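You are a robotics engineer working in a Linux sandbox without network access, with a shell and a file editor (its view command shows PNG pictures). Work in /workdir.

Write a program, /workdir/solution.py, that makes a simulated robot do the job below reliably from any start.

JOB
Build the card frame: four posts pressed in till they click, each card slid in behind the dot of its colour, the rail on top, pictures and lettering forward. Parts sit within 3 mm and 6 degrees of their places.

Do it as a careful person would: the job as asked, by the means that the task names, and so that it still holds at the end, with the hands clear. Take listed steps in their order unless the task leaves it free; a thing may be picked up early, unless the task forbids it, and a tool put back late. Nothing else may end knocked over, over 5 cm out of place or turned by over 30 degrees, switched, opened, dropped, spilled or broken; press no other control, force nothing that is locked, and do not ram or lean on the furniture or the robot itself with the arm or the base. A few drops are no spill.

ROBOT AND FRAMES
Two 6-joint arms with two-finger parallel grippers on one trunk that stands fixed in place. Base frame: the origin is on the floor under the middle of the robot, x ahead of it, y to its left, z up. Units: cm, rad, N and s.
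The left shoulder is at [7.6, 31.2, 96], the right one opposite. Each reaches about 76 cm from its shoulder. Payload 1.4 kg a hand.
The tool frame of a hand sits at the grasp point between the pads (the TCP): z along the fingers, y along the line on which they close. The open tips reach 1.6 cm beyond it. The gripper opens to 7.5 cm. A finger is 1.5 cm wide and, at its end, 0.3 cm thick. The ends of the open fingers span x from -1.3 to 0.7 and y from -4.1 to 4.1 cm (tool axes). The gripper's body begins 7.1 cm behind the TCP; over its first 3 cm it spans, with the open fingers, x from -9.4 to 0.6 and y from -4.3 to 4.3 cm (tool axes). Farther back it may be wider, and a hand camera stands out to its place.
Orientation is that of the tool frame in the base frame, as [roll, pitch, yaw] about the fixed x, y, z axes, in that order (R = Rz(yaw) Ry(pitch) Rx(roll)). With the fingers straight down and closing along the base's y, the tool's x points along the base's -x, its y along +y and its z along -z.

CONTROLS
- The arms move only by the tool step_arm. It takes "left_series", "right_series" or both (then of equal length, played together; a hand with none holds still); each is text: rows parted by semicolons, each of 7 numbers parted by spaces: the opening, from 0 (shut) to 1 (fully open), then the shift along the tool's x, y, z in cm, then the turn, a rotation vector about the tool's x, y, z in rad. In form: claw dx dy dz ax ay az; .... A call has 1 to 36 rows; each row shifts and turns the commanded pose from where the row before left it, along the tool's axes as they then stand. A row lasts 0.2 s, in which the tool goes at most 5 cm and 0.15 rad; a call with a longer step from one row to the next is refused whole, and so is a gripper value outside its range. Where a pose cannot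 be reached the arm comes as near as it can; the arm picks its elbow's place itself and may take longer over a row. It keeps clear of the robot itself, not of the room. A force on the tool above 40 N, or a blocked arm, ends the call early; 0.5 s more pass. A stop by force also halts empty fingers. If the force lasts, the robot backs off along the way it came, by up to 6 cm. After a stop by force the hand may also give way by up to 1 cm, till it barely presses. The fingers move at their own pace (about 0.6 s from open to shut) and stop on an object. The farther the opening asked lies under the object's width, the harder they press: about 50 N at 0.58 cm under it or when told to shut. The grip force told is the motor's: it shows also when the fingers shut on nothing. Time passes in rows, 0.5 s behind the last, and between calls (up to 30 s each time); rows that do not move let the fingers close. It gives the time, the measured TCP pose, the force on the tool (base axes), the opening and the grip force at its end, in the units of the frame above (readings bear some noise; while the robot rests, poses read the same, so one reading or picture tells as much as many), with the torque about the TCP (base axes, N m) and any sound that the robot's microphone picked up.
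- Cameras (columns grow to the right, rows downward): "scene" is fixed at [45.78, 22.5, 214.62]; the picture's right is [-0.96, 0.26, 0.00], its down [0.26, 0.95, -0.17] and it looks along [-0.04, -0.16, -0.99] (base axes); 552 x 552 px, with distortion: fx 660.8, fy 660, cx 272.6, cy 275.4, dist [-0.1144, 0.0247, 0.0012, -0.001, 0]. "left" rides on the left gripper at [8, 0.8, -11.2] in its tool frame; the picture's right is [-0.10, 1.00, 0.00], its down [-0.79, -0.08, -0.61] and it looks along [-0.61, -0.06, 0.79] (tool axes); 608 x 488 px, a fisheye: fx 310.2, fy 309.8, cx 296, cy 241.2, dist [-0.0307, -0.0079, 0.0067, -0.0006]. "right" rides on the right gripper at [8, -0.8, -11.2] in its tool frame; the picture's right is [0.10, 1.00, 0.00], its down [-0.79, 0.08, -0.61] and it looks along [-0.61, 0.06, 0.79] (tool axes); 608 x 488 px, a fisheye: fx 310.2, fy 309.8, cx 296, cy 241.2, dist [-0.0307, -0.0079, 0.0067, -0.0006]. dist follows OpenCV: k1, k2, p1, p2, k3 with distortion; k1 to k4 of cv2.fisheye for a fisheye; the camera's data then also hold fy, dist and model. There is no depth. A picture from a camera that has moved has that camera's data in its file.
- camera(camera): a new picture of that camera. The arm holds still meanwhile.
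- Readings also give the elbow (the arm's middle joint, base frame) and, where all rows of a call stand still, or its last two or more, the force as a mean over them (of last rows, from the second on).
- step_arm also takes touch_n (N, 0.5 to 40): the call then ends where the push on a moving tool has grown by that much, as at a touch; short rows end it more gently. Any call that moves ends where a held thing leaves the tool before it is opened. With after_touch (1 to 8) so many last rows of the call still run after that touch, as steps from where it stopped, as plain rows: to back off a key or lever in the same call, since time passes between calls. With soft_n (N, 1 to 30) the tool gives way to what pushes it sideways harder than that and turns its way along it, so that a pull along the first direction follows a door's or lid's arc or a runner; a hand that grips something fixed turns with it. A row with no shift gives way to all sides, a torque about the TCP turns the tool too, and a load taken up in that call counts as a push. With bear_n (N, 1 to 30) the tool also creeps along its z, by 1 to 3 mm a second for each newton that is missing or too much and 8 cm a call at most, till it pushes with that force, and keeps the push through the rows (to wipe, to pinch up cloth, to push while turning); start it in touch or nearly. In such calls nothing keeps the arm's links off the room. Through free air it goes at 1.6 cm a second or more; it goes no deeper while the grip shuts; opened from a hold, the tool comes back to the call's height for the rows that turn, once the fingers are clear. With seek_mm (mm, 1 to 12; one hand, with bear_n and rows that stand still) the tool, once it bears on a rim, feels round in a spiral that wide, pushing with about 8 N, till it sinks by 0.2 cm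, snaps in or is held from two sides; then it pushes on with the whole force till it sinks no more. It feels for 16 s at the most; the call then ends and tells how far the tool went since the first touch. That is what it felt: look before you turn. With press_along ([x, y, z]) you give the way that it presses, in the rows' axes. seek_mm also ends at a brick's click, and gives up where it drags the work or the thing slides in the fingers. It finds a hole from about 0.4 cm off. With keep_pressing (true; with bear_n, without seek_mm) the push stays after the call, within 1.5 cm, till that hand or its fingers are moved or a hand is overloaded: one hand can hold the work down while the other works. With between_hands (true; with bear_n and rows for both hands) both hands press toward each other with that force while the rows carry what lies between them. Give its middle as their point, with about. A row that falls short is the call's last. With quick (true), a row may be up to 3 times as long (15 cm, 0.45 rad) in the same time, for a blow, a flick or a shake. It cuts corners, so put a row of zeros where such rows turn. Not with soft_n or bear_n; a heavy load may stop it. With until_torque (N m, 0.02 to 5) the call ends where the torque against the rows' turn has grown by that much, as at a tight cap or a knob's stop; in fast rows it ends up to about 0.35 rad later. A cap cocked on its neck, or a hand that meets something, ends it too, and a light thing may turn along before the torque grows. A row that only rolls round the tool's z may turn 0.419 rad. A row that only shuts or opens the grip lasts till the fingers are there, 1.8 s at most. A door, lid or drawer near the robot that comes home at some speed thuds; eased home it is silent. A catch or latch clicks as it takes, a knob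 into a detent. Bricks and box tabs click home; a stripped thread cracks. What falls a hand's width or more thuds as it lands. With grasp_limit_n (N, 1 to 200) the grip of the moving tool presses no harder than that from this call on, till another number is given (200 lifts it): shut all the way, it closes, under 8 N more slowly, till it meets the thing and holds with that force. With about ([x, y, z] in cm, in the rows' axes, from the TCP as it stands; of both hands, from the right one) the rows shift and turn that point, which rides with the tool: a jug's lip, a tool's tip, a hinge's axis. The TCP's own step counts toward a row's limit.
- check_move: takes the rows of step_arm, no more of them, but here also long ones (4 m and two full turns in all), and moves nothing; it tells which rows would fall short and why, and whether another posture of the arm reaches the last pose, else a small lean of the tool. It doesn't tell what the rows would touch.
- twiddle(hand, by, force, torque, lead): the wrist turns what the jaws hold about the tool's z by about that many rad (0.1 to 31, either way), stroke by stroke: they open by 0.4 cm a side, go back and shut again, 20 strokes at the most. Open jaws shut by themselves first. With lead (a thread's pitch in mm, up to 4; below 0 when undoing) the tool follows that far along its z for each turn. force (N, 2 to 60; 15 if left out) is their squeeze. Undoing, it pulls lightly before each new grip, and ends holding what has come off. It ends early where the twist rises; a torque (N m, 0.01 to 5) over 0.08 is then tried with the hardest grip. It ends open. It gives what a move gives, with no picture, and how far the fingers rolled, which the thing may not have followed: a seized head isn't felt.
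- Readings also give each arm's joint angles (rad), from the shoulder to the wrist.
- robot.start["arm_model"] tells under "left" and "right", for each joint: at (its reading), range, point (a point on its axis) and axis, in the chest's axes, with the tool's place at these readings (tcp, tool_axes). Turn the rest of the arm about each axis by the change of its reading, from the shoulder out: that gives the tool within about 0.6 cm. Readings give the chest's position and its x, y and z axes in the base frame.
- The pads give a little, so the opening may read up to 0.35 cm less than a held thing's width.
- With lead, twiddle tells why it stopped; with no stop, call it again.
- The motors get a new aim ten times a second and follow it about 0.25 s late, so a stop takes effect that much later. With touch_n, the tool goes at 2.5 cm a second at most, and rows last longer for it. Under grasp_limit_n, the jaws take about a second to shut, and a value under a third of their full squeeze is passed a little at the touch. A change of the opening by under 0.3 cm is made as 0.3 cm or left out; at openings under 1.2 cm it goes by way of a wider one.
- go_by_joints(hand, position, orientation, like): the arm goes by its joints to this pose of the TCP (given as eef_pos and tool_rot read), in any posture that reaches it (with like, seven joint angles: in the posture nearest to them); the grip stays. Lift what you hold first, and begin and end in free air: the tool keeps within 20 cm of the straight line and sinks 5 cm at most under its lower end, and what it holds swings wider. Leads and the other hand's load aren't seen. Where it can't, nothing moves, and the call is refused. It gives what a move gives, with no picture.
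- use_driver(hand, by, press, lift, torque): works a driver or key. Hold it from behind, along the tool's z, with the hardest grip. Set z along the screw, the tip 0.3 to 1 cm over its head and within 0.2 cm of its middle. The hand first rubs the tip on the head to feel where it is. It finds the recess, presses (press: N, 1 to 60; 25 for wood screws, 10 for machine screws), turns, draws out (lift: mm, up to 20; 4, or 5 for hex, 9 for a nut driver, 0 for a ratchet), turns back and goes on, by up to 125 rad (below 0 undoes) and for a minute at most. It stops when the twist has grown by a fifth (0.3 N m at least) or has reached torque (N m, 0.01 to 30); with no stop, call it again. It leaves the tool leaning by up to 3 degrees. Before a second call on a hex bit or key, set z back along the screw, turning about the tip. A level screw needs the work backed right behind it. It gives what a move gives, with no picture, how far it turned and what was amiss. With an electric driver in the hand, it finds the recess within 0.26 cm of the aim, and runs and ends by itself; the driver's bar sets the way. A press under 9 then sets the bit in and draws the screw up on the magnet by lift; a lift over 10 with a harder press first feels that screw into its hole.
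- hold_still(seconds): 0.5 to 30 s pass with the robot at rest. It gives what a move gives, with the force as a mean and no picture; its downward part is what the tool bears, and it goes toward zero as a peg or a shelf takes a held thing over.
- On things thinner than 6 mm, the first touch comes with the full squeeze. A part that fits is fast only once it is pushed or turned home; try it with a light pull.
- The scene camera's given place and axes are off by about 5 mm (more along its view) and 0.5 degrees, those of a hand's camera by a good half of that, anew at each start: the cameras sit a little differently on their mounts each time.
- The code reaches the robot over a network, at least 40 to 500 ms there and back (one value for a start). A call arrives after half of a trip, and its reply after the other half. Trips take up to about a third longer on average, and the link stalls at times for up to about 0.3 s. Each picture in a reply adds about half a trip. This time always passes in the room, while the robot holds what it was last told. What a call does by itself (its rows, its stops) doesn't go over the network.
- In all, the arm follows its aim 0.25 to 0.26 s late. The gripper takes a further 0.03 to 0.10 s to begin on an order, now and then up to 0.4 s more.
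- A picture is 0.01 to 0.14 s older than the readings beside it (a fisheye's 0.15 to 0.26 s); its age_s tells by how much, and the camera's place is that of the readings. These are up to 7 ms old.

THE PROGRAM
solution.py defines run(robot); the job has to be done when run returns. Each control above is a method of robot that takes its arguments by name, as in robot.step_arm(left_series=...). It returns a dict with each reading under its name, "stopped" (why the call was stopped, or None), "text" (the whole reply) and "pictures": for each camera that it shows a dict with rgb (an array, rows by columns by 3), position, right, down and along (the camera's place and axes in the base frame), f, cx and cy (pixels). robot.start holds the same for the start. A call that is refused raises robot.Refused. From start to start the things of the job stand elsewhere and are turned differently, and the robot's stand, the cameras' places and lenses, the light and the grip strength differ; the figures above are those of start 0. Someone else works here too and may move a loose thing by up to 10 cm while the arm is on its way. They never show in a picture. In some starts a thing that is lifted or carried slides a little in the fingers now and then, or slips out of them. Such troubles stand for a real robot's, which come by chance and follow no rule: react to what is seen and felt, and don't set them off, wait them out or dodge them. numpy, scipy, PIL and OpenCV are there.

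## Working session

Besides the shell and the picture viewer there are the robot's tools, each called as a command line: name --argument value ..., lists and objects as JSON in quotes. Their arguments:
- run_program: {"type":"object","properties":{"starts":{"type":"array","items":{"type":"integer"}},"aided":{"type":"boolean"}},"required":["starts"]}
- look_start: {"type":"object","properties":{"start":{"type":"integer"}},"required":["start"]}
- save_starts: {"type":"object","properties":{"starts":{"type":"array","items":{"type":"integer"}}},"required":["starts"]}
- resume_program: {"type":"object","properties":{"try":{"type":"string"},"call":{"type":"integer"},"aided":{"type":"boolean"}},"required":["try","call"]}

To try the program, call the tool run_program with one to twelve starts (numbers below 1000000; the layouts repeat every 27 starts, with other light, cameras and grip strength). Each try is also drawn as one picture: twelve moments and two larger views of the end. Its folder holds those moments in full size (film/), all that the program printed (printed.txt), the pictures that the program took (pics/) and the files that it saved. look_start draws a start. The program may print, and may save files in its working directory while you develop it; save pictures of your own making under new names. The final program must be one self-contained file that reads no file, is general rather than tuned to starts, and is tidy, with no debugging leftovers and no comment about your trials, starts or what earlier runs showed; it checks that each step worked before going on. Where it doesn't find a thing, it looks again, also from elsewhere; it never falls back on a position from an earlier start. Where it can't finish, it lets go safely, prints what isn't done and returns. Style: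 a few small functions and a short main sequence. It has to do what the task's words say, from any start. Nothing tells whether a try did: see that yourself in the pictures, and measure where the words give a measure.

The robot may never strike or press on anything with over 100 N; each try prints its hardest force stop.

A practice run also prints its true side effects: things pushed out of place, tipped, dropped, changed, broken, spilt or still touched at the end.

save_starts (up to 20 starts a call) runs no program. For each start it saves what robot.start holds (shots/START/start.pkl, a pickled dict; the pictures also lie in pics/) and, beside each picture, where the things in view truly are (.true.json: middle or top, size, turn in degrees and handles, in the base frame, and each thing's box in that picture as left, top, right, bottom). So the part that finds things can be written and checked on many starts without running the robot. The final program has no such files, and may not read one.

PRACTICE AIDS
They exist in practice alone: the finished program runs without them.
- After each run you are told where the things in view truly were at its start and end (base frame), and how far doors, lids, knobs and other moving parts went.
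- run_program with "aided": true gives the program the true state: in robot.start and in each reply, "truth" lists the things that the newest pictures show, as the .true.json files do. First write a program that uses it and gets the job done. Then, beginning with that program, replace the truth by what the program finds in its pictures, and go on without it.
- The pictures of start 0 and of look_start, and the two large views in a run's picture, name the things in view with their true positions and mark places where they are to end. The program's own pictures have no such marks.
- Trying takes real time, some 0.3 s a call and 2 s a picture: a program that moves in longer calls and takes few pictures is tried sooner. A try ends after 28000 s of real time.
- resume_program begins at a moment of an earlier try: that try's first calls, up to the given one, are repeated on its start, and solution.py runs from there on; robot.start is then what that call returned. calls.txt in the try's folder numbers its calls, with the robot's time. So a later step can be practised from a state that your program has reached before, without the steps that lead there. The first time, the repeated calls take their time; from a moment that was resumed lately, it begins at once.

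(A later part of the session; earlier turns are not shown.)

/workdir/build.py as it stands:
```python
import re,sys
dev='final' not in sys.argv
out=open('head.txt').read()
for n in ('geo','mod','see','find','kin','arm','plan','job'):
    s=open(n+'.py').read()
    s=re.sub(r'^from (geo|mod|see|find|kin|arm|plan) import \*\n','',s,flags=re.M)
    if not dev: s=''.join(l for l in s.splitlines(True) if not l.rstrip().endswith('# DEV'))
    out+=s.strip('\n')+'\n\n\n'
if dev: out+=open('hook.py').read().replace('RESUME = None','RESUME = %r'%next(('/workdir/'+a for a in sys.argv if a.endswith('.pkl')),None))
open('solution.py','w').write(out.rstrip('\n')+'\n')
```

run_program --starts '[270,271,273,274,275,277,280,282,288,290,291,295]' --aided true

```text
start 270: the program ran to its end; ended at 533 s after 287 calls; force stops 0; side effects: none; picture: runs/046_start270/film.png
truly, at the start (base frame, cm): frame base middle [52.6, -1.5, 76.1], turned 96.0 degrees; prize card middle [52.3, -27.3, 81.1], turned -87.0 degrees; prize card middle [46.2, -25.2, 81.1], turned -87.0 degrees; prize card middle [40.3, -27.9, 81.1], turned -87.0 degrees; frame rail middle [38.9, -1.0, 75.8], turned -87.0 degrees; grooved post middle [43.0, 25.7, 82.4], turned -97.0 degrees; grooved post middle [53.0, 24.6, 82.4], turned -97.0 degrees; grooved post middle [42.4, 20.2, 82.4], turned -97.0 degrees; grooved post middle [52.3, 19.0, 82.4], turned -97.0 degrees; card holder middle [46.3, -26.4, 76.3], turned -87.0 degrees; post holder middle [47.7, 22.4, 76.1], turned -97.0 degrees
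truly, at the end (base frame, cm): frame base middle [39.2, 0.5, 76.1], turned 89.0 degrees; prize card middle [39.1, -7.9, 82.3], turned 89.0 degrees; prize card middle [39.3, 0.5, 82.3], turned 89.0 degrees; prize card middle [39.3, 8.8, 82.3], turned 89.0 degrees; frame rail middle [39.2, 0.5, 88.5], turned 89.0 degrees; grooved post middle [39.4, 13.1, 82.5], turned -91.0 degrees; grooved post middle [39.0, -12.1, 82.5], turned -91.0 degrees; grooved post middle [39.3, 4.7, 82.5], turned -91.0 degrees; grooved post middle [39.2, -3.7, 82.5], turned -91.0 degrees; card holder middle [46.3, -26.4, 76.3], turned -87.0 degrees; post holder middle [47.6, 22.4, 76.1], turned -97.0 degrees
truly, parts that move: battery tester test button slides from 0 (shut) to 3 (open) mm: -0 at the start, -0 to -0 on the way, -0 at the end; tag printer clear button slides from 0 (shut) to 3 (open) mm: -0 at the start, -0 to -0 on the way, -0 at the end; paint mixer run button slides from 0 (shut) to 3 (open) mm: -0 at the start, -0 to -0 on the way, -0 at the end; tag printer print button slides from 0 (shut) to 3 (open) mm: -0 at the start, -0 to -0 on the way, -0 at the end; tag printer o button slides from 0 (shut) to 3 (open) mm: -0 at the start, -0 to -0 on the way, -0 at the end; tag printer m button slides from 0 (shut) to 3 (open) mm: -0 at the start, -0 to -0 on the way, -0 at the end

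start 271: the program ran to its end; ended at 540 s after 286 calls; force stops 0; side effects: none; picture: runs/046_start271/film.png
truly, at the start (base frame, cm): frame base middle [44.0, 6.1, 76.1], turned -95.0 degrees; prize card middle [52.1, -22.2, 81.1], turned -93.0 degrees; prize card middle [46.2, -19.5, 81.1], turned -93.0 degrees; prize card middle [40.1, -21.7, 81.1], turned -93.0 degrees; frame rail middle [34.0, 3.2, 75.8], turned -98.0 degrees; grooved post middle [39.9, 38.2, 82.4], turned -115.0 degrees; grooved post middle [49.0, 34.1, 82.4], turned -115.0 degrees; grooved post middle [37.6, 33.1, 82.4], turned -115.0 degrees; grooved post middle [46.7, 29.0, 82.4], turned -115.0 degrees; card holder middle [46.1, -20.7, 76.3], turned -93.0 degrees; quarter coin middle [59.3, -42.0, 75.5], turned -174.0 degrees; quarter coin middle [59.3, -38.4, 75.5], turned 4.0 degrees; nickel coin middle [59.3, -45.6, 75.5], turned -3.0 degrees; post holder middle [43.3, 33.6, 76.1], turned -115.0 degrees; plastic drawer tag middle [57.0, -26.0, 75.3], turned -90.0 degrees; coin dish middle [61.5, -42.0, 75.7], turned -90.0 degrees
truly, at the end (base frame, cm): frame base middle [34.3, 1.8, 76.1], turned -93.0 degrees; prize card middle [34.8, 10.2, 82.3], turned -93.0 degrees; prize card middle [34.3, 1.9, 82.3], turned -93.0 degrees; prize card middle [33.9, -6.5, 82.3], turned -93.0 degrees; frame rail middle [34.3, 1.8, 88.5], turned -93.0 degrees; grooved post middle [33.6, -10.7, 82.5], turned -93.0 degrees; grooved post middle [35.0, 14.4, 82.5], turned 87.0 degrees; grooved post middle [34.1, -2.4, 82.5], turned -93.0 degrees; grooved post middle [34.5, 6.0, 82.5], turned 87.0 degrees; post holder middle [43.3, 33.6, 76.1], turned -115.0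 degrees; card holder middle [46.1, -20.7, 76.3], turned -93.0 degrees; nickel coin middle [59.3, -45.6, 75.5], turned -3.0 degrees; quarter coin middle [59.3, -42.0, 75.5], turned -174.0 degrees
truly, parts that move: battery tester test button slides from 0 (shut) to 3 (open) mm: -0 at the start, -0 to -0 on the way, -0 at the end; tag printer clear button slides from 0 (shut) to 3 (open) mm: -0 at the start, -0 to -0 on the way, -0 at the end; tag printer m button slides from 0 (shut) to 3 (open) mm: -0 at the start, -0 to -0 on the way, -0 at the end; paint mixer run button slides from 0 (shut) to 3 (open) mm: -0 at the start, -0 to -0 on the way, -0 at the end; tag printer print button slides from 0 (shut) to 3 (open) mm: -0 at the start, -0 to -0 on the way, -0 at the end; tag printer r button slides from 0 (shut) to 3 (open) mm: -0 at the start, -0 to -0 on the way, -0 at the end; tag printer o button slides from 0 (shut) to 3 (open) mm: -0 at the start, -0 to -0 on the way, -0 at the end; tag printer s button slides from 0 (shut) to 3 (open) mm: -0 at the start, -0 to -0 on the way, -0 at the end

start 273: the program ran to its end; ended at 561 s after 326 calls; force stops 0; side effects: none; picture: runs/046_start273/film.png
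truly, at the start (base frame, cm): frame base middle [50.0, 7.1, 76.1], turned -95.0 degrees; prize card middle [56.9, -17.6, 81.1], turned -93.0 degrees; prize card middle [51.0, -14.8, 81.1], turned -93.0 degrees; prize card middle [44.9, -16.8, 81.1], turned -93.0 degrees; frame rail middle [38.7, 8.4, 75.8], turned -85.0 degrees; grooved post middle [39.9, 36.9, 82.4], turned -83.0 degrees; grooved post middle [49.8, 38.1, 82.4], turned -83.0 degrees; grooved post middle [40.6, 31.3, 82.4], turned -83.0 degrees; grooved post middle [50.5, 32.5, 82.4], turned -83.0 degrees; post holder middle [45.2, 34.7, 76.1], turned -83.0 degrees; card holder middle [51.0, -16.0, 76.3], turned -93.0 degrees; quarter coin middle [64.3, -42.0, 75.5], turned -174.0 degrees; quarter coin middle [64.3, -38.4, 75.5], turned 4.0 degrees; nickel coin middle [64.3, -45.6, 75.5], turned -3.0 degrees; plastic drawer tag middle [62.0, -26.0, 75.3], turned -90.0 degrees; coin dish middle [66.5, -42.0, 75.7], turned -90.0 degrees
truly, at the end (base frame, cm): frame base middle [38.6, 7.4, 76.1], turned -86.0 degrees; prize card middle [38.0, 15.8, 82.3], turned -86.0 degrees; prize card middle [38.6, 7.4, 82.3], turned -86.0 degrees; prize card middle [39.2, -0.9, 82.3], turned -86.0 degrees; frame rail middle [38.6, 7.4, 88.5], turned -86.0 degrees; grooved post middle [38.3, 11.6, 82.5], turned -85.0 degrees; grooved post middle [38.9, 3.2, 82.5], turned -86.0 degrees; grooved post middle [37.7, 20.0, 82.5], turned -86.0 degrees; grooved post middle [39.5, -5.2, 82.5], turned -86.0 degrees; post holder middle [45.2, 34.7, 76.1], turned -83.0 degrees
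truly, parts that move: battery tester test button slides from 0 (shut) to 3 (open) mm: -0 at the start, -0 to -0 on the way, -0 at the end; tag printer clear button slides from 0 (shut) to 3 (open) mm: -0 at the start, -0 to -0 on the way, -0 at the end; tag printer m button slides from 0 (shut) to 3 (open) mm: -0 at the start, -0 to -0 on the way, -0 at the end; tag printer print button slides from 0 (shut) to 3 (open) mm: -0 at the start, -0 to -0 on the way, -0 at the end; paint mixer run button slides from 0 (shut) to 3 (open) mm: -0 at the start, -0 to -0 on the way, -0 at the end; mixer cup turns from 0 (shut) to 360 (open) degrees: 0 at the start, 0 to 0 on the way, 0 at the end; tag printer o button slides from 0 (shut) to 3 (open) mm: -0 at the start, -0 to -0 on the way, -0 at the end; tag printer r button slides from 0 (shut) to 3 (open) mm: -0 at the start, -0 to -0 on the way, -0 at the end

start 274: the program ran to its end; ended at 434 s after 274 calls; force stops 0; side effects: none; picture: runs/046_start274/film.png
truly, at the start (base frame, cm): frame base middle [46.3, -3.1, 76.1], turned -91.0 degrees; prize card middle [49.1, -33.3, 81.1], turned -103.0 degrees; prize card middle [43.8, -29.6, 81.1], turned -103.0 degrees; prize card middle [37.5, -30.5, 81.1], turned -103.0 degrees; frame rail middle [33.4, -2.2, 75.8], turned -97.0 degrees; grooved post middle [35.2, 26.1, 82.4], turned -99.0 degrees; grooved post middle [45.1, 24.6, 82.4], turned -99.0 degrees; grooved post middle [34.3, 20.5, 82.4], turned -99.0 degrees; grooved post middle [44.2, 19.0, 82.4], turned -99.0 degrees; post holder middle [39.7, 22.5, 76.1], turned -99.0 degrees; card holder middle [43.6, -30.7, 76.3], turned -103.0 degrees; block battery middle [58.5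, -18.5, 75.8], turned -90.0 degrees; plastic drawer tag middle [57.0, -28.0, 75.3], turned -90.0 degrees; colored pencil middle [64.0, 6.4, 83.3], turned 0.0 degrees; battery tester test button middle [62.7, -9.0, 77.8], slid to -0.0 (shut 0.0, open 0.3); cased trading card middle [61.0, 17.5, 75.3], turned -90.0 degrees
truly, at the end (base frame, cm): frame base middle [39.5, -5.5, 76.1], turned -98.0 degrees; prize card middle [40.6, 2.8, 82.3], turned -98.0 degrees; prize card middle [39.5, -5.5, 82.3], turned -98.0 degrees; prize card middle [38.3, -13.8, 82.3], turned -98.0 degrees; frame rail middle [39.5, -5.5, 88.5], turned -98.0 degrees; grooved post middle [40.1, -1.3, 82.5], turned -98.0 degrees; grooved post middle [38.9, -9.7, 82.5], turned -98.0 degrees; grooved post middle [41.2, 7.0, 82.5], turned -98.0 degrees; grooved post middle [37.8, -18.0, 82.5], turned -98.0 degrees; card holder middle [43.5, -30.7, 76.3], turned -103.0 degrees; post holder middle [39.7, 22.5, 76.1], turned -99.0 degrees; plastic drawer tag middle [57.0, -36.0, 75.3], turned -90.0 degrees; quarter coin middle [59.3, -48.4, 75.5], turned 4.0 degrees; quarter coin middle [59.3, -52.0, 75.5], turned -174.0 degrees; nickel coin middle [59.3, -55.6, 75.5], turned -3.0 degrees
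truly, parts that move: battery tester test button slides from 0 (shut) to 3 (open) mm: -0 at the start, -0 to -0 on the way, -0 at the end; tag printer clear button slides from 0 (shut) to 3 (open) mm: -0 at the start, -0 to -0 on the way, -0 at the end; tag printer print button slides from 0 (shut) to 3 (open) mm: -0 at the start, -0 to -0 on the way, -0 at the end; tag printer r button slides from 0 (shut) to 3 (open) mm: -0 at the start, -0 to -0 on the way, -0 at the end; tag printer o button slides from 0 (shut) to 3 (open) mm: -0 at the start, -0 to -0 on the way, -0 at the end; tag printer m button slides from 0 (shut) to 3 (open) mm: -0 at the start, -0 to -0 on the way, -0 at the end; tag printer s button slides from 0 (shut) to 3 (open) mm: -0 at the start, -0 to -0 on the way, -0 at the end

start 275: the program ran to its end; ended at 490 s after 298 calls; force stops 0; side effects: none; picture: runs/046_start275/film.png
truly, at the start (base frame, cm): frame base middle [52.2, -3.5, 76.1], turned -98.0 degrees; prize card middle [50.7, -28.6, 81.1], turned -83.0 degrees; prize card middle [44.4, -26.9, 81.1], turned -83.0 degrees; prize card middle [38.8, -30.0, 81.1], turned -83.0 degrees; frame rail middle [36.8, -3.8, 75.8], turned -92.0 degrees; grooved post middle [42.2, 25.0, 82.4], turned -78.0 degrees; grooved post middle [52.0, 27.1, 82.4], turned -78.0 degrees; grooved post middle [43.3, 19.5, 82.4], turned -78.0 degrees; grooved post middle [53.1, 21.6, 82.4], turned -78.0 degrees; card holder middle [44.6, -28.1, 76.3], turned -83.0 degrees; block battery middle [63.5, -18.5, 75.8], turned -90.0 degrees; post holder middle [47.7, 23.3, 76.1], turned -78.0 degrees; plastic drawer tag middle [62.0, -28.0, 75.3], turned -90.0 degrees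; battery tester test button middle [67.7, -9.0, 77.8], slid to -0.0 (shut 0.0, open 0.3); block battery middle [68.5, -18.5, 75.8], turned -90.0 degrees; tag printer clear button middle [67.4, -28.2, 78.8], slid to -0.0 (shut 0.0, open 0.3)
truly, at the end (base frame, cm): frame base middle [37.1, 0.1, 76.1], turned -89.0 degrees; prize card middle [37.0, 8.5, 82.3], turned -89.0 degrees; prize card middle [37.2, 0.2, 82.3], turned -89.0 degrees; prize card middle [37.2, -8.2, 82.3], turned -89.0 degrees; frame rail middle [37.1, 0.1, 88.5], turned -89.0 degrees; grooved post middle [37.1, 4.3, 82.5], turned -89.0 degrees; grooved post middle [37.2, -4.1, 82.5], turned -89.0 degrees; grooved post middle [36.9, 12.7, 82.5], turned -89.0 degrees; grooved post middle [37.3, -12.5, 82.5], turned -89.0 degrees; card holder middle [44.6, -28.1, 76.3], turned -83.0 degrees; post holder middle [47.6, 23.3, 76.1], turned -78.0 degrees
truly, parts that move: battery tester test button slides from 0 (shut) to 3 (open) mm: -0 at the start, -0 to -0 on the way, -0 at the end; tag printer clear button slides from 0 (shut) to 3 (open) mm: -0 at the start, -0 to -0 on the way, -0 at the end; tag printer m button slides from 0 (shut) to 3 (open) mm: -0 at the start, -0 to -0 on the way, -0 at the end; paint mixer run button slides from 0 (shut) to 3 (open) mm: -0 at the start, -0 to -0 on the way, -0 at the end; card scanner scan button slides from 0 (shut) to 3 (open) mm: -0 at the start, -0 to -0 on the way, -0 at the end; tag printer print button slides from 0 (shut) to 3 (open) mm: -0 at the start, -0 to -0 on the way, -0 at the end; tag printer o button slides from 0 (shut) to 3 (open) mm: -0 at the start, -0 to -0 on the way, -0 at the end

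start 277: the program ran to its end; ended at 501 s after 254 calls; force stops 0; side effects: none; picture: runs/046_start277/film.png
truly, at the start (base frame, cm): frame base middle [41.9, -14.2, 76.1], turned -81.0 degrees; prize card middle [42.9, -38.9, 81.1], turned -80.0 degrees; prize card middle [36.6, -37.6, 81.1], turned -80.0 degrees; prize card middle [31.1, -41.0, 81.1], turned -80.0 degrees; frame rail middle [30.3, -11.1, 75.8], turned -97.0 degrees; grooved post middle [36.4, 13.5, 82.4], turned -89.0 degrees; grooved post middle [46.4, 13.6, 82.4], turned -89.0 degrees; grooved post middle [36.5, 7.9, 82.4], turned -89.0 degrees; grooved post middle [46.5, 8.0, 82.4], turned -89.0 degrees; card holder middle [36.8, -38.7, 76.3], turned -80.0 degrees; block battery middle [53.5, -28.5, 75.8], turned -90.0 degrees; plastic drawer tag middle [52.0, -38.0, 75.3], turned -90.0 degrees; transfer coaster middle [56.5, 43.0, 76.0], turned -3.0 degrees; transfer coaster middle [56.5, 43.0, 75.3], turned 3.0 degrees; tag printer clear button middle [57.4, -38.2, 78.8], slid to -0.0 (shut 0.0, open 0.3); battery tester test button middle [57.7, -19.0, 77.8], slid to -0.0 (shut 0.0, open 0.3)
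truly, at the end (base frame, cm): frame base middle [41.9, -14.2, 76.1], turned -81.0 degrees; prize card middle [40.5, -5.9, 82.3], turned -81.0 degrees; prize card middle [41.9, -14.2, 82.3], turned -81.0 degrees; prize card middle [43.2, -22.6, 82.3], turned -81.0 degrees; frame rail middle [41.8, -14.3, 88.5], turned -81.0 degrees; grooved post middle [42.5, -18.4, 82.5], turned -81.0 degrees; grooved post middle [39.9, -1.8, 82.5], turned -81.0 degrees; grooved post middle [41.2, -10.1, 82.5], turned -81.0 degrees; grooved post middle [43.9, -26.6, 82.5], turned -81.0 degrees; card holder middle [36.8, -38.7, 76.3], turned -80.0 degrees; plastic drawer tag middle [52.0, -46.0, 75.3], turned -90.0 degrees; plastic drawer tag middle [52.0, -38.0, 75.3], turned -90.0 degrees; tag printer print button middle [57.4, -49.8, 78.8], slid to -0.0 (shut 0.0, open 0.3); tag printer clear button middle [57.4, -38.2, 78.8], slid to -0.0 (shut 0.0, open 0.3); quarter coin middle [54.3, -58.4, 75.5], turned 4.0 degrees; transfer coaster middle [56.5, 43.0, 76.0], turned -3.0 degrees
truly, parts that move: tag printer clear button slides from 0 (shut) to 3 (open) mm: -0 at the start, -0 to -0 on the way, -0 at the end; battery tester test button slides from 0 (shut) to 3 (open) mm: -0 at the start, -0 to -0 on the way, -0 at the end; tag printer m button slides from 0 (shut) to 3 (open) mm: -0 at the start, -0 to -0 on the way, -0 at the end; tag printer print button slides from 0 (shut) to 3 (open) mm: -0 at the start, -0 to -0 on the way, -0 at the end; tag printer o button slides from 0 (shut) to 3 (open) mm: -0 at the start, -0 to -0 on the way, -0 at the end

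start 280: the program ran to its end; ended at 543 s after 287 calls; force stops 0; side effects: none; picture: runs/046_start280/film.png
truly, at the start (base frame, cm): frame base middle [47.6, 8.6, 76.1], turned -92.0 degrees; prize card middle [46.8, -20.4, 81.1], turned -82.0 degrees; prize card middle [40.5, -18.8, 81.1], turned -82.0 degrees; prize card middle [34.9, -22.0, 81.1], turned -82.0 degrees; frame rail middle [39.5, 9.9, 75.8], turned -94.0 degrees; grooved post middle [36.5, 36.8, 82.4], turned -77.0 degrees; grooved post middle [46.2, 39.1, 82.4], turned -77.0 degrees; grooved post middle [37.8, 31.3, 82.4], turned -77.0 degrees; grooved post middle [47.5, 33.6, 82.4], turned -77.0 degrees; card holder middle [40.7, -20.0, 76.3], turned -82.0 degrees; post holder middle [42.0, 35.2, 76.1], turned -77.0 degrees; quarter coin middle [59.3, -38.4, 75.5], turned 4.0 degrees; quarter coin middle [59.3, -42.0, 75.5], turned -174.0 degrees; nickel coin middle [59.3, -45.6, 75.5], turned -3.0 degrees; plastic drawer tag middle [57.0, -26.0, 75.3], turned -90.0 degrees; coin dish middle [61.5, -42.0, 75.7], turned -90.0 degrees
truly, at the end (base frame, cm): frame base middle [34.4, 2.9, 76.1], turned -91.0 degrees; prize card middle [34.5, 11.3, 82.3], turned -91.0 degrees; prize card middle [34.4, 2.8, 82.3], turned -91.0 degrees; prize card middle [34.2, -5.5, 82.3], turned -91.0 degrees; frame rail middle [34.4, 2.9, 88.5], turned -91.0 degrees; grooved post middle [34.2, -9.7, 82.5], turned -91.0 degrees; grooved post middle [34.6, 15.5, 82.5], turned -91.0 degrees; grooved post middle [34.3, -1.3, 82.5], turned -91.0 degrees; grooved post middle [34.4, 7.1, 82.5], turned -91.0 degrees; post holder middle [42.0, 35.2, 76.1], turned -77.0 degrees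; card holder middle [40.7, -20.0, 76.3], turned -82.0 degrees; nickel coin middle [59.3, -45.6, 75.5], turned -3.0 degrees; quarter coin middle [59.3, -42.0, 75.5], turned -174.0 degrees; sponge middle [61.5, 48.0, 76.5]; quarter coin middle [59.3, -38.4, 75.5], turned 4.0 degrees
truly, parts that move: battery tester test button slides from 0 (shut) to 3 (open) mm: -0 at the start, -0 to -0 on the way, -0 at the end; tag printer clear button slides from 0 (shut) to 3 (open) mm: -0 at the start, -0 to -0 on the way, -0 at the end; tag printer m button slides from 0 (shut) to 3 (open) mm: -0 at the start, -0 to -0 on the way, -0 at the end; paint mixer run button slides from 0 (shut) to 3 (open) mm: -0 at the start, -0 to -0 on the way, -0 at the end; mixer cup turns from 0 (shut) to 360 (open) degrees: 0 at the start, 0 to 0 on the way, 0 at the end; tag printer print button slides from 0 (shut) to 3 (open) mm: -0 at the start, -0 to -0 on the way, -0 at the end; tag printer r button slides from 0 (shut) to 3 (open) mm: -0 at the start, -0 to -0 on the way, -0 at the end; tag printer o button slides from 0 (shut) to 3 (open) mm: -0 at the start, -0 to -0 on the way, -0 at the end

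start 282: the program ran to its end; ended at 626 s after 329 calls; force stops 0; side effects: none; picture: runs/046_start282/film.png
truly, at the start (base frame, cm): frame base middle [50.8, 0.5, 76.1], turned 96.0 degrees; prize card middle [53.5, -25.6, 81.1], turned -86.0 degrees; prize card middle [47.3, -23.5, 81.1], turned -86.0 degrees; prize card middle [41.5, -26.3, 81.1], turned -86.0 degrees; frame rail middle [39.1, -1.1, 75.8], turned -82.0 degrees; grooved post middle [40.5, 33.4, 82.4], turned -101.0 degrees; grooved post middle [50.3, 31.5, 82.4], turned -101.0 degrees; grooved post middle [39.4, 27.9, 82.4], turned -101.0 degrees; grooved post middle [49.2, 26.0, 82.4], turned -101.0 degrees; card holder middle [47.4, -24.7, 76.3], turned -86.0 degrees; post holder middle [44.9, 29.7, 76.1], turned -101.0 degrees; block battery middle [63.5, -13.5, 75.8], turned -90.0 degrees; plastic drawer tag middle [62.0, -23.0, 75.3], turned -90.0 degrees; colored pencil middle [69.0, 11.4, 83.3], turned 0.0 degrees; tag printer clear button middle [67.4, -23.2, 78.8], slid to -0.0 (shut 0.0, open 0.3); battery tester test button middle [67.7, -4.0, 77.8], slid to -0.0 (shut 0.0, open 0.3)
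truly, at the end (base frame, cm): frame base middle [37.6, -1.8, 76.1], turned 90.0 degrees; prize card middle [37.6, -10.2, 82.3], turned 90.0 degrees; prize card middle [37.6, -1.8, 82.3], turned 90.0 degrees; prize card middle [37.6, 6.6, 82.3], turned 90.0 degrees; frame rail middle [37.5, -1.9, 88.5], turned 90.0 degrees; grooved post middle [37.6, 2.4, 82.5], turned -90.0 degrees; grooved post middle [37.5, -6.0, 82.5], turned 90.0 degrees; grooved post middle [37.6, 10.8, 82.5], turned 89.0 degrees; grooved post middle [37.5, -14.4, 82.5], turned 90.0 degrees; post holder middle [44.9, 29.7, 76.1], turned -101.0 degrees; card holder middle [47.4, -24.7, 76.3], turned -86.0 degrees
truly, parts that move: tag printer clear button slides from 0 (shut) to 3 (open) mm: -0 at the start, -0 to -0 on the way, -0 at the end; battery tester test button slides from 0 (shut) to 3 (open) mm: -0 at the start, -0 to -0 on the way, -0 at the end; paint mixer run button slides from 0 (shut) to 3 (open) mm: -0 at the start, -0 to -0 on the way, -0 at the end; mixer cup turns from 0 (shut) to 360 (open) degrees: 0 at the start, 0 to 0 on the way, 0 at the end; tag printer print button slides from 0 (shut) to 3 (open) mm: -0 at the start, -0 to -0 on the way, -0 at the end; tag printer r button slides from 0 (shut) to 3 (open) mm: -0 at the start, -0 to -0 on the way, -0 at the end; tag printer o button slides from 0 (shut) to 3 (open) mm: -0 at the start, -0 to -0 on the way, -0 at the end; tag printer m button slides from 0 (shut) to 3 (open) mm: -0 at the start, -0 to -0 on the way, -0 at the end

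start 288: the program ran to its end; ended at 609 s after 315 calls; force stops 0; side effects: none; picture: runs/046_start288/film.png
truly, at the start (base frame, cm): frame base middle [44.9, 0.8, 76.1], turned -96.0 degrees; prize card middle [50.7, -27.4, 81.1], turned -94.0 degrees; prize card middle [44.9, -24.7, 81.1], turned -94.0 degrees; prize card middle [38.7, -26.7, 81.1], turned -94.0 degrees; frame rail middle [35.0, -0.5, 75.8], turned -88.0 degrees; grooved post middle [40.0, 29.4, 82.4], turned -81.0 degrees; grooved post middle [49.9, 31.0, 82.4], turned -81.0 degrees; grooved post middle [40.9, 23.9, 82.4], turned -81.0 degrees; grooved post middle [50.8, 25.5, 82.4], turned -81.0 degrees; post holder middle [45.4, 27.5, 76.1], turned -81.0 degrees; card holder middle [44.8, -25.9, 76.3], turned -94.0 degrees; colored pencil middle [64.0, 11.4, 83.3], turned 0.0 degrees; quarter coin middle [59.3, -43.4, 75.5], turned 4.0 degrees; quarter coin middle [59.3, -47.0, 75.5], turned -174.0 degrees; plastic drawer tag middle [57.0, -31.0, 75.3], turned -90.0 degrees; nickel coin middle [59.3, -50.6, 75.5], turned -3.0 degrees
truly, at the end (base frame, cm): frame base middle [36.5, -1.4, 76.1], turned -94.0 degrees; prize card middle [37.1, 6.9, 82.3], turned -94.0 degrees; prize card middle [36.5, -1.4, 82.3], turned -94.0 degrees; prize card middle [35.9, -9.8, 82.3], turned -93.0 degrees; frame rail middle [36.4, -1.5, 88.5], turned -94.0 degrees; grooved post middle [35.7, -14.0, 82.5], turned -93.0 degrees; grooved post middle [37.3, 11.1, 82.5], turned -94.0 degrees; grooved post middle [36.2, -5.6, 82.5], turned -94.0 degrees; grooved post middle [36.8, 2.8, 82.5], turned -93.0 degrees; card holder middle [44.8, -25.9, 76.3], turned -94.0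 degrees; post holder middle [45.4, 27.5, 76.1], turned -81.0 degrees; quarter coin middle [59.3, -47.0, 75.5], turned -174.0 degrees; quarter coin middle [59.3, -43.4, 75.5], turned 4.0 degrees; nickel coin middle [59.3, -50.6, 75.5], turned -3.0 degrees; plastic drawer tag middle [57.0, -31.0, 75.3], turned -90.0 degrees; coin dish middle [61.5, -47.0, 75.7], turned -90.0 degrees
truly, parts that move: tag printer print button slides from 0 (shut) to 3 (open) mm: -0 at the start, -0 to -0 on the way, -0 at the end; tag printer clear button slides from 0 (shut) to 3 (open) mm: -0 at the start, -0 to -0 on the way, -0 at the end; battery tester test button slides from 0 (shut) to 3 (open) mm: -0 at the start, -0 to -0 on the way, -0 at the end; card scanner scan button slides from 0 (shut) to 3 (open) mm: -0 at the start, -0 to -0 on the way, -0 at the end; tag printer m button slides from 0 (shut) to 3 (open) mm: -0 at the start, -0 to -0 on the way, -0 at the end; paint mixer run button slides from 0 (shut) to 3 (open) mm: -0 at the start, -0 to -0 on the way, -0 at the end; mixer cup turns from 0 (shut) to 360 (open) degrees: 0 at the start, 0 to 0 on the way, 0 at the end; tag printer r button slides from 0 (shut) to 3 (open) mm: -0 at the start, -0 to -0 on the way, -0 at the end

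start 290: the program ran to its end; ended at 479 s after 276 calls; force stops 0; side effects: none; picture: runs/046_start290/film.png
truly, at the start (base frame, cm): frame base middle [47.3, -8.9, 76.1], turned 73.0 degrees; prize card middle [48.4, -33.3, 81.1], turned -74.0 degrees; prize card middle [42.0, -32.6, 81.1], turned -74.0 degrees; prize card middle [36.8, -36.5, 81.1], turned -74.0 degrees; frame rail middle [34.1, -7.3, 75.8], turned -93.0 degrees; grooved post middle [34.3, 17.8, 82.4], turned -77.0 degrees; grooved post middle [44.1, 20.0, 82.4], turned -77.0 degrees; grooved post middle [35.6, 12.3, 82.4], turned -77.0 degrees; grooved post middle [45.3, 14.6, 82.4], turned -77.0 degrees; post holder middle [39.8, 16.2, 76.1], turned -77.0 degrees; card holder middle [42.3, -33.8, 76.3], turned -74.0 degrees; block battery middle [58.5, -23.5, 75.8], turned -90.0 degrees; colored pencil middle [64.0, 1.4, 83.3], turned 0.0 degrees; cased trading card middle [61.0, 12.5, 75.3], turned -90.0 degrees; cased trading card middle [61.0, 21.0, 75.3], turned -91.0 degrees; battery tester test button middle [62.7, -14.0, 77.8], slid to -0.0 (shut 0.0, open 0.3)
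truly, at the end (base frame, cm): frame base middle [43.0, -8.9, 76.1], turned 95.0 degrees; prize card middle [43.7, -17.2, 82.3], turned 95.0 degrees; prize card middle [43.0, -8.8, 82.3], turned 95.0 degrees; prize card middle [42.2, -0.6, 82.3], turned 95.0 degrees; frame rail middle [43.0, -8.9, 88.5], turned 95.0 degrees; grooved post middle [41.8, 3.7, 82.5], turned -85.0 degrees; grooved post middle [42.6, -4.7, 82.5], turned -85.0 degrees; grooved post middle [43.3, -13.1, 82.5], turned -85.0 degrees; grooved post middle [44.1, -21.4, 82.5], turned -85.0 degrees; card holder middle [42.3, -33.8, 76.3], turned -74.0 degrees; plastic drawer tag middle [57.0, -41.0, 75.3], turned -90.0 degrees; post holder middle [39.8, 16.1, 76.1], turned -77.0 degrees; quarter coin middle [59.3, -53.4, 75.5], turned 4.0 degrees; plastic drawer tag middle [57.0, -33.0, 75.3], turned -90.0 degrees; tag printer print button middle [62.4, -44.8, 78.8], slid to -0.0 (shut 0.0, open 0.3); transfer coaster middle [61.5, 48.0, 76.0], turned -3.0 degrees
truly, parts that move: battery tester test button slides from 0 (shut) to 3 (open) mm: -0 at the start, -0 to -0 on the way, -0 at the end; tag printer clear button slides from 0 (shut) to 3 (open) mm: -0 at the start, -0 to -0 on the way, -0 at the end; tag printer print button slides from 0 (shut) to 3 (open) mm: -0 at the start, -0 to -0 on the way, -0 at the end; tag printer m button slides from 0 (shut) to 3 (open) mm: -0 at the start, -0 to -0 on the way, -0 at the end; tag printer o button slides from 0 (shut) to 3 (open) mm: -0 at the start, -0 to -0 on the way, -0 at the end; tag printer r button slides from 0 (shut) to 3 (open) mm: -0 at the start, -0 to -0 on the way, -0 at the end

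start 291: the program ran to its end; ended at 428 s after 276 calls; force stops 0; side effects: none; picture: runs/046_start291/film.png
truly, at the start (base frame, cm): frame base middle [40.9, -13.8, 76.1], turned -94.0 degrees; prize card middle [45.2, -41.0, 81.1], turned -103.0 degrees; prize card middle [39.9, -37.3, 81.1], turned -103.0 degrees; prize card middle [33.5, -38.3, 81.1], turned -103.0 degrees; frame rail middle [29.7, -12.8, 75.8], turned -95.0 degrees; grooved post middle [30.7, 16.9, 82.4], turned -88.0 degrees; grooved post middle [40.6, 17.2, 82.4], turned -88.0 degrees; grooved post middle [30.8, 11.3, 82.4], turned -88.0 degrees; grooved post middle [40.8, 11.6, 82.4], turned -88.0 degrees; post holder middle [35.7, 14.3, 76.1], turned -88.0 degrees; card holder middle [39.7, -38.5, 76.3], turned -103.0 degrees; block battery middle [53.5, -28.5, 75.8], turned -90.0 degrees; plastic drawer tag middle [52.0, -38.0, 75.3], turned -90.0 degrees; battery tester test button middle [57.7, -19.0, 77.8], slid to -0.0 (shut 0.0, open 0.3); tag printer clear button middle [57.4, -38.2, 78.8], slid to -0.0 (shut 0.0, open 0.3); block battery middle [58.5, -28.5, 75.8], turned -90.0 degrees
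truly, at the end (base frame, cm): frame base middle [40.8, -13.8, 76.1], turned -95.0 degrees; prize card middle [41.5, -5.4, 82.3], turned -95.0 degrees; prize card middle [40.9, -13.8, 82.3], turned -95.0 degrees; prize card middle [40.1, -22.1, 82.3], turned -95.0 degrees; frame rail middle [40.8, -13.7, 88.5], turned -95.0 degrees; grooved post middle [41.8, -1.2, 82.5], turned -94.0 degrees; grooved post middle [39.8, -26.3, 82.5], turned -95.0 degrees; grooved post middle [41.2, -9.6, 82.5], turned -95.0 degrees; grooved post middle [40.5, -17.9, 82.5], turned -94.0 degrees; card holder middle [39.7, -38.5, 76.3], turned -103.0 degrees; plastic drawer tag middle [52.0, -46.0, 75.3], turned -90.0 degrees; plastic drawer tag middle [52.0, -38.0, 75.3], turned -90.0 degrees; tag printer print button middle [57.4, -49.8, 78.8], slid to -0.0 (shut 0.0, open 0.3); tag printer clear button middle [57.4, -38.2, 78.8], slid to -0.0 (shut 0.0, open 0.3); quarter coin middle [54.3, -58.4, 75.5], turned 4.0 degrees; transfer coaster middle [56.5, 43.0, 76.0], turned -3.0 degrees
truly, parts that move: battery tester test button slides from 0 (shut) to 3 (open) mm: -0 at the start, -0 to -0 on the way, -0 at the end; tag printer clear button slides from 0 (shut) to 3 (open) mm: -0 at the start, -0 to -0 on the way, -0 at the end; tag printer m button slides from 0 (shut) to 3 (open) mm: -0 at the start, -0 to -0 on the way, -0 at the end; tag printer print button slides from 0 (shut) to 3 (open) mm: -0 at the start, -0 to -0 on the way, -0 at the end; tag printer t button slides from 0 (shut) to 3 (open) mm: -0 at the start, -0 to -0 on the way, -0 at the end; card scanner scan button slides from 0 (shut) to 3 (open) mm: -0 at the start, -0 to -0 on the way, -0 at the end; tag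 printer s button slides from 0 (shut) to 3 (open) mm: -0 at the start, -0 to -0 on the way, -0 at the end; tag printer o button slides from 0 (shut) to 3 (open) mm: -0 at the start, -0 to -0 on the way, -0 at the end
Setback: the right arm was stopped (out of reach)

start 295: the program ran to its end; ended at 500 s after 280 calls; force stops 0; side effects: none; picture: runs/046_start295/film.png
truly, at the start (base frame, cm): frame base middle [52.3, -1.4, 76.1], turned 104.0 degrees; prize card middle [51.7, -31.5, 81.1], turned -79.0 degrees; prize card middle [45.3, -30.3, 81.1], turned -79.0 degrees; prize card middle [39.9, -33.8, 81.1], turned -79.0 degrees; frame rail middle [39.5, -1.8, 75.8], turned -99.0 degrees; grooved post middle [42.7, 25.8, 82.4], turned -100.0 degrees; grooved post middle [52.6, 24.0, 82.4], turned -100.0 degrees; grooved post middle [41.8, 20.3, 82.4], turned -100.0 degrees; grooved post middle [51.6, 18.5, 82.4], turned -100.0 degrees; card holder middle [45.6, -31.5, 76.3], turned -79.0 degrees; post holder middle [47.2, 22.1, 76.1], turned -100.0 degrees; plastic drawer tag middle [62.0, -36.0, 75.3], turned -90.0 degrees
truly, at the end (base frame, cm): frame base middle [38.8, -1.0, 76.1], turned 89.0 degrees; prize card middle [38.6, -9.4, 82.3], turned 89.0 degrees; prize card middle [38.8, -1.1, 82.3], turned 89.0 degrees; prize card middle [39.0, 7.4, 82.3], turned 89.0 degrees; frame rail middle [38.8, -1.0, 88.5], turned 89.0 degrees; grooved post middle [38.6, -13.6, 82.5], turned -91.0 degrees; grooved post middle [38.7, -5.2, 82.5], turned -91.0 degrees; grooved post middle [38.9, 3.2, 82.5], turned -91.0 degrees; grooved post middle [39.1, 11.6, 82.5], turned -91.0 degrees; card holder middle [45.6, -31.5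, 76.3], turned -79.0 degrees; post holder middle [47.2, 22.1, 76.1], turned -100.0 degrees
truly, parts that move: battery tester test button slides from 0 (shut) to 3 (open) mm: -0 at the start, -0 to -0 on the way, -0 at the end; tag printer clear button slides from 0 (shut) to 3 (open) mm: -0 at the start, -0 to -0 on the way, -0 at the end; paint mixer run button slides from 0 (shut) to 3 (open) mm: -0 at the start, -0 to -0 on the way, -0 at the end; tag printer print button slides from 0 (shut) to 3 (open) mm: -0 at the start, -0 to -0 on the way, -0 at the end; tag printer o button slides from 0 (shut) to 3 (open) mm: -0 at the start, -0 to -0 on the way, -0 at the end; tag printer r button slides from 0 (shut) to 3 (open) mm: -0 at the start, -0 to -0 on the way, -0 at the end; heat press power switch turns from 0 (shut) to 50 (open) degrees: -0 at the start, -0 to -0 on the way, -0 at the end
```

```bash
cd /workdir && python3 sm.py 046 | cut -c1-560
```

```text
runs/046_start270 | P4.2 l p8:. | ASIDE rail | DRAG base | P12.6 l p0:. | P-4.2 l p1:. | P-12.6 l p13:. | G-8.4 r p1:... z-0.06 t355 | R0.0 r p1:. z-0.03 t412 | B8.4 r p18:. z-0.09 t470 | RAIL-0.0 l p0:. z0.02 t518
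runs/046_start271 | P-4.2 l p0:.. | P-12.6 l p0:. | P4.2 l p1:. | P12.6 l p5:. | ASIDE rail | DRAG base | B8.4 r p1:. z0.01 t351 | R0.0 r p1:.. z-0.08 t411 | G-8.4 r p8:.. z-0.04 t473 | RAIL0.0 l p0:. z0.02 t524
runs/046_start273 | P-4.2 l p1:. | P-12.6 l p0:. | P4.2 l p3:.. | P12.6 l p9:.. | ASIDE rail | DRAG base | DRAG card | RELAY. | G-8.4 l p1:. z-0.02 t408 | B8.4 r p2:. z-0.02 t454 | R-0.0 r p17:. z-0.04 t500 | RAIL-0.0 l p0:. z0.01 t546
runs/046_start274 | P-4.2 l p2:. | P-12.6 l p0:. | DRAG base | P4.2 l p1:. | P12.6 l p9:... | DRAG base | B8.4 r p1:. z-0.09 t296 | R0.0 r p1:. z0.02 t339 | G-8.4 r p4: h.44>.75SLID[ 0.5 -0.03 0.88 -0.13 -0.81 0.28]. z-0.07 t383 | RAIL0.0 r p60:. z0.01 t420
runs/046_start275 | P-4.2 l p9:. | ASIDE rail | DRAG base | P-12.6 l p0:. | P4.2 l p1:. | P12.6 l p8:.. | R0.0 r p2:.. z-0.02 t320 | B8.4 r p2:. z-0.02 t365 | G-8.4 r p11:... z-0.10 t424 | RAIL-0.0 l p0:.. z0.04 t476
runs/046_start277 | P-4.2 r p2:. | P-12.6 l p0:. | P4.2 r p8:. | P12.6 r p12:... press30 | B8.4 r p3:. z0.02 t314 | R0.0 r p9:. z-0.02 t368 | G-8.4 r p14:.. z-0.09 t432 | RAIL0.0 r p0:. z0.01 t483
runs/046_start280 | P-4.2 l p0:. | P-12.6 l p0:.. | P4.2 l p2:. | P12.6 l p8:. | ASIDE rail | DRAG base | B8.4 r p0:. z-0.09 t352 | R0.0 r p1:.. z-0.14 t415 | G-8.4 r p6:. z-0.09 t467 | RAIL0.0 l p0:.. z0.07 t527
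runs/046_start282 | P4.2 l p4:. | ASIDE rail | DRAG base | P12.6 l p0:. | P-4.2 l p0:. | P-12.6 l p6:.. | DRAG base | RELAY. | B8.4 l p2:. z-0.07 t455 | R0.0 r p2:. z-0.03 t510 | G-8.4 r p5:. z-0.05 t565 | RAIL0.0 l p0:. z0.05 t611
runs/046_start288 | P-4.2 l p0:. | DRAG base | P-12.6 l p0:. | P4.2 l p5:.. | P12.6 l p23:.. | ASIDE rail | DRAG base | B8.4 r p0:. z-0.01 t413 | R0.0 r p1:.. z-0.04 t473 | G-8.4 r p5:.. z-0.09 t535 | RAIL-0.0 l p0:. z0.07 t593
runs/046_start290 | P-4.2 r p4:. | P12.6 l p4:. | DRAG base | P4.2 l p3:.. | P-12.6 r p16:.. | R0.0 r p4:. z-0.01 t309 | G-8.4 r p4:. z-0.02 t362 | B8.4 r p5:. z-0.01 t412 | RAIL0.0 r p6:.. z0.01 t464
runs/046_start291 | P-4.2 r p1:. | P-12.6 l p1:. | P4.2 r p13:.. | P12.6 r p21:.. | SETBACK the right arm was stopped (out of reach) | P12.6 r p0: | R0.0 r p1:. z-0.07 t281 | G-8.4 r p1:. z0.01 t326 | B8.4 r p2:. z-0.01 t369 | RAIL0.0 r p0:.. z-0.01 t414
runs/046_start295 | P4.2 l p5:. | ASIDE rail | DRAG base | P12.6 l p0:. | P-4.2 l p1:. | P-12.6 l p9:. | G-8.4 r p1:. z-0.06 t335 | R0.0 r p1:. z-0.07 t391 | B8.4 r p6:. z-0.11 t442 | RAIL0.0 l p0:. z0.02 t485
```

```bash
cd /workdir && cat > solution.py <<'EOF'
def run(robot):
    def go(rows):
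        r = robot.step_arm(left_series=rows)
        print(r["left_eef_pos"], r["left_tool_rot"], r["stopped"], [l for l in r["text"].splitlines() if "reach" in l or "command" in l])
    go("1 0 0 0 0 0 0")
    go(";".join(["1 0 0 -4 0 0 0"] * 12))
    go("1 0 0 0 0 0 0;1 0 0 0 0 0 0")
    go(";".join(["1 0 0 4 0 0 0"] * 4))
    go("1 0 0 0 0 0 0;1 0 0 0 0 0 0")
EOF
```

```text
(no output)
```

resume_program --try "046_start270" --call 1 --aided true

```text
start 270: the program ran to its end; ended at 7 s after 5 calls; force stops 0; side effects: none; picture: runs/047_start270/film.png
truly, at the start (base frame, cm): frame base middle [52.6, -1.5, 76.1], turned 96.0 degrees; prize card middle [52.3, -27.3, 81.1], turned -87.0 degrees; prize card middle [46.2, -25.2, 81.1], turned -87.0 degrees; prize card middle [40.3, -27.9, 81.1], turned -87.0 degrees; frame rail middle [38.9, -1.0, 75.8], turned -87.0 degrees; grooved post middle [43.0, 25.7, 82.4], turned -97.0 degrees; grooved post middle [53.0, 24.6, 82.4], turned -97.0 degrees; grooved post middle [42.4, 20.2, 82.4], turned -97.0 degrees; grooved post middle [52.3, 19.0, 82.4], turned -97.0 degrees; card holder middle [46.3, -26.4, 76.3], turned -87.0 degrees; post holder middle [47.7, 22.4, 76.1], turned -97.0 degrees
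truly, at the end (base frame, cm): frame base middle [52.6, -1.5, 76.1], turned 96.0 degrees; prize card middle [52.3, -27.3, 81.1], turned -87.0 degrees; prize card middle [46.2, -25.2, 81.1], turned -87.0 degrees; prize card middle [40.3, -27.9, 81.1], turned -87.0 degrees; frame rail middle [38.9, -1.0, 75.8], turned -87.0 degrees; grooved post middle [43.0, 25.7, 82.4], turned -97.0 degrees; grooved post middle [53.0, 24.6, 82.4], turned -97.0 degrees; grooved post middle [42.4, 20.2, 82.4], turned -97.0 degrees; grooved post middle [52.3, 19.0, 82.4], turned -97.0 degrees; post holder middle [47.7, 22.4, 76.1], turned -97.0 degrees; card holder middle [46.3, -26.4, 76.3], turned -87.0 degrees; transfer coaster middle [66.5, 53.0, 76.0], turned -3.0 degrees; transfer coaster middle [66.5, 53.0, 75.3], turned 3.0 degrees; sponge middle [66.5, 38.0, 76.5]
[25.42, 47.13, 101.72] [3.126, 0.002, -3.138] None []
[25.29, 46.96, 103.55] [3.122, 0.005, -3.14] None ['left hand out of reach, approached as far as the arm can: row 1 (row 1: joint 4 at its end (1 is at the shoulder); short by 1.9 cm and 0.0 rad)']
[25.29, 46.97, 103.55] [3.122, 0.005, -3.14] None []
[25.6, 47.4, 88.41] [3.119, 0.01, -3.138] None []
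[25.6, 47.39, 88.41] [3.119, 0.01, -3.138] None []
```

```bash
cd /workdir && python3 build.py; cat runs/047_start270/printed.txt | cut -c1-400;  grep -B4 -A6 "robot's body" runs/046_start291/log.txt | cut -c1-200 | grep -v TRUTH
```

```text
[25.42, 47.13, 101.72] [3.126, 0.002, -3.138] None []
[25.29, 46.96, 103.55] [3.122, 0.005, -3.14] None ['left hand out of reach, approached as far as the arm can: row 1 (row 1: joint 4 at its end (1 is at the shoulder); short by 1.9 cm and 0.0 rad)']
[25.29, 46.97, 103.55] [3.122, 0.005, -3.14] None []
[25.6, 47.4, 88.41] [3.119, 0.01, -3.138] None []
[25.6, 47.39, 88.41] [3.119, 0.01, -3.138] None []
look 35 r t204 0.88 677 base 0.93 121 s0.94 post 0.94 132 s0.95 jump [ 0.02  0.08 -0.01 -0.06 -0.14  0.13]
look 36 l t191 0.90 910 base 0.96 215 s0.90 post 0.92 59 s0.93 jump [-0.    0.01 -0.   -0.01 -0.01 -0.01]
seen [-0.05  0.03  0.83 -0.05  0.03  0.83] [ -0.     0.08   8.06 -96.49  96.04  46.94]
press 12 [-0.13 -0.12 -0.16  0.1   0.43  0.13] [4.3 1.3 4.9]
TEXT ["right hand out of reach, approached as far as the arm can: row 5 (row 5: the arm would meet the robot's body; short by 0.8 cm and 0.035 rad)"]
look 37 r t210 0.91 616 post 0.93 136 s0.93 jump [ 0.39 -0.04  0.36  0.07 -0.99 -0.26]
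look 38 l t191 0.91 899 post 0.87 67 s0.87 jump [ 0.    0.01 -0.01 -0.01 -0.03  0.01]
TEXT ["right hand out of reach, approached as far as the arm can: row 1 (row 1: the arm would meet the robot's body; short by 1.7 cm and 0.07 rad)"]
SETBACK the right arm was stopped (out of reach)
KEEP state_212.pkl
look 39 None t0 0.90 1333
KEEP state_222.pkl
KEEP state_222.pkl
```

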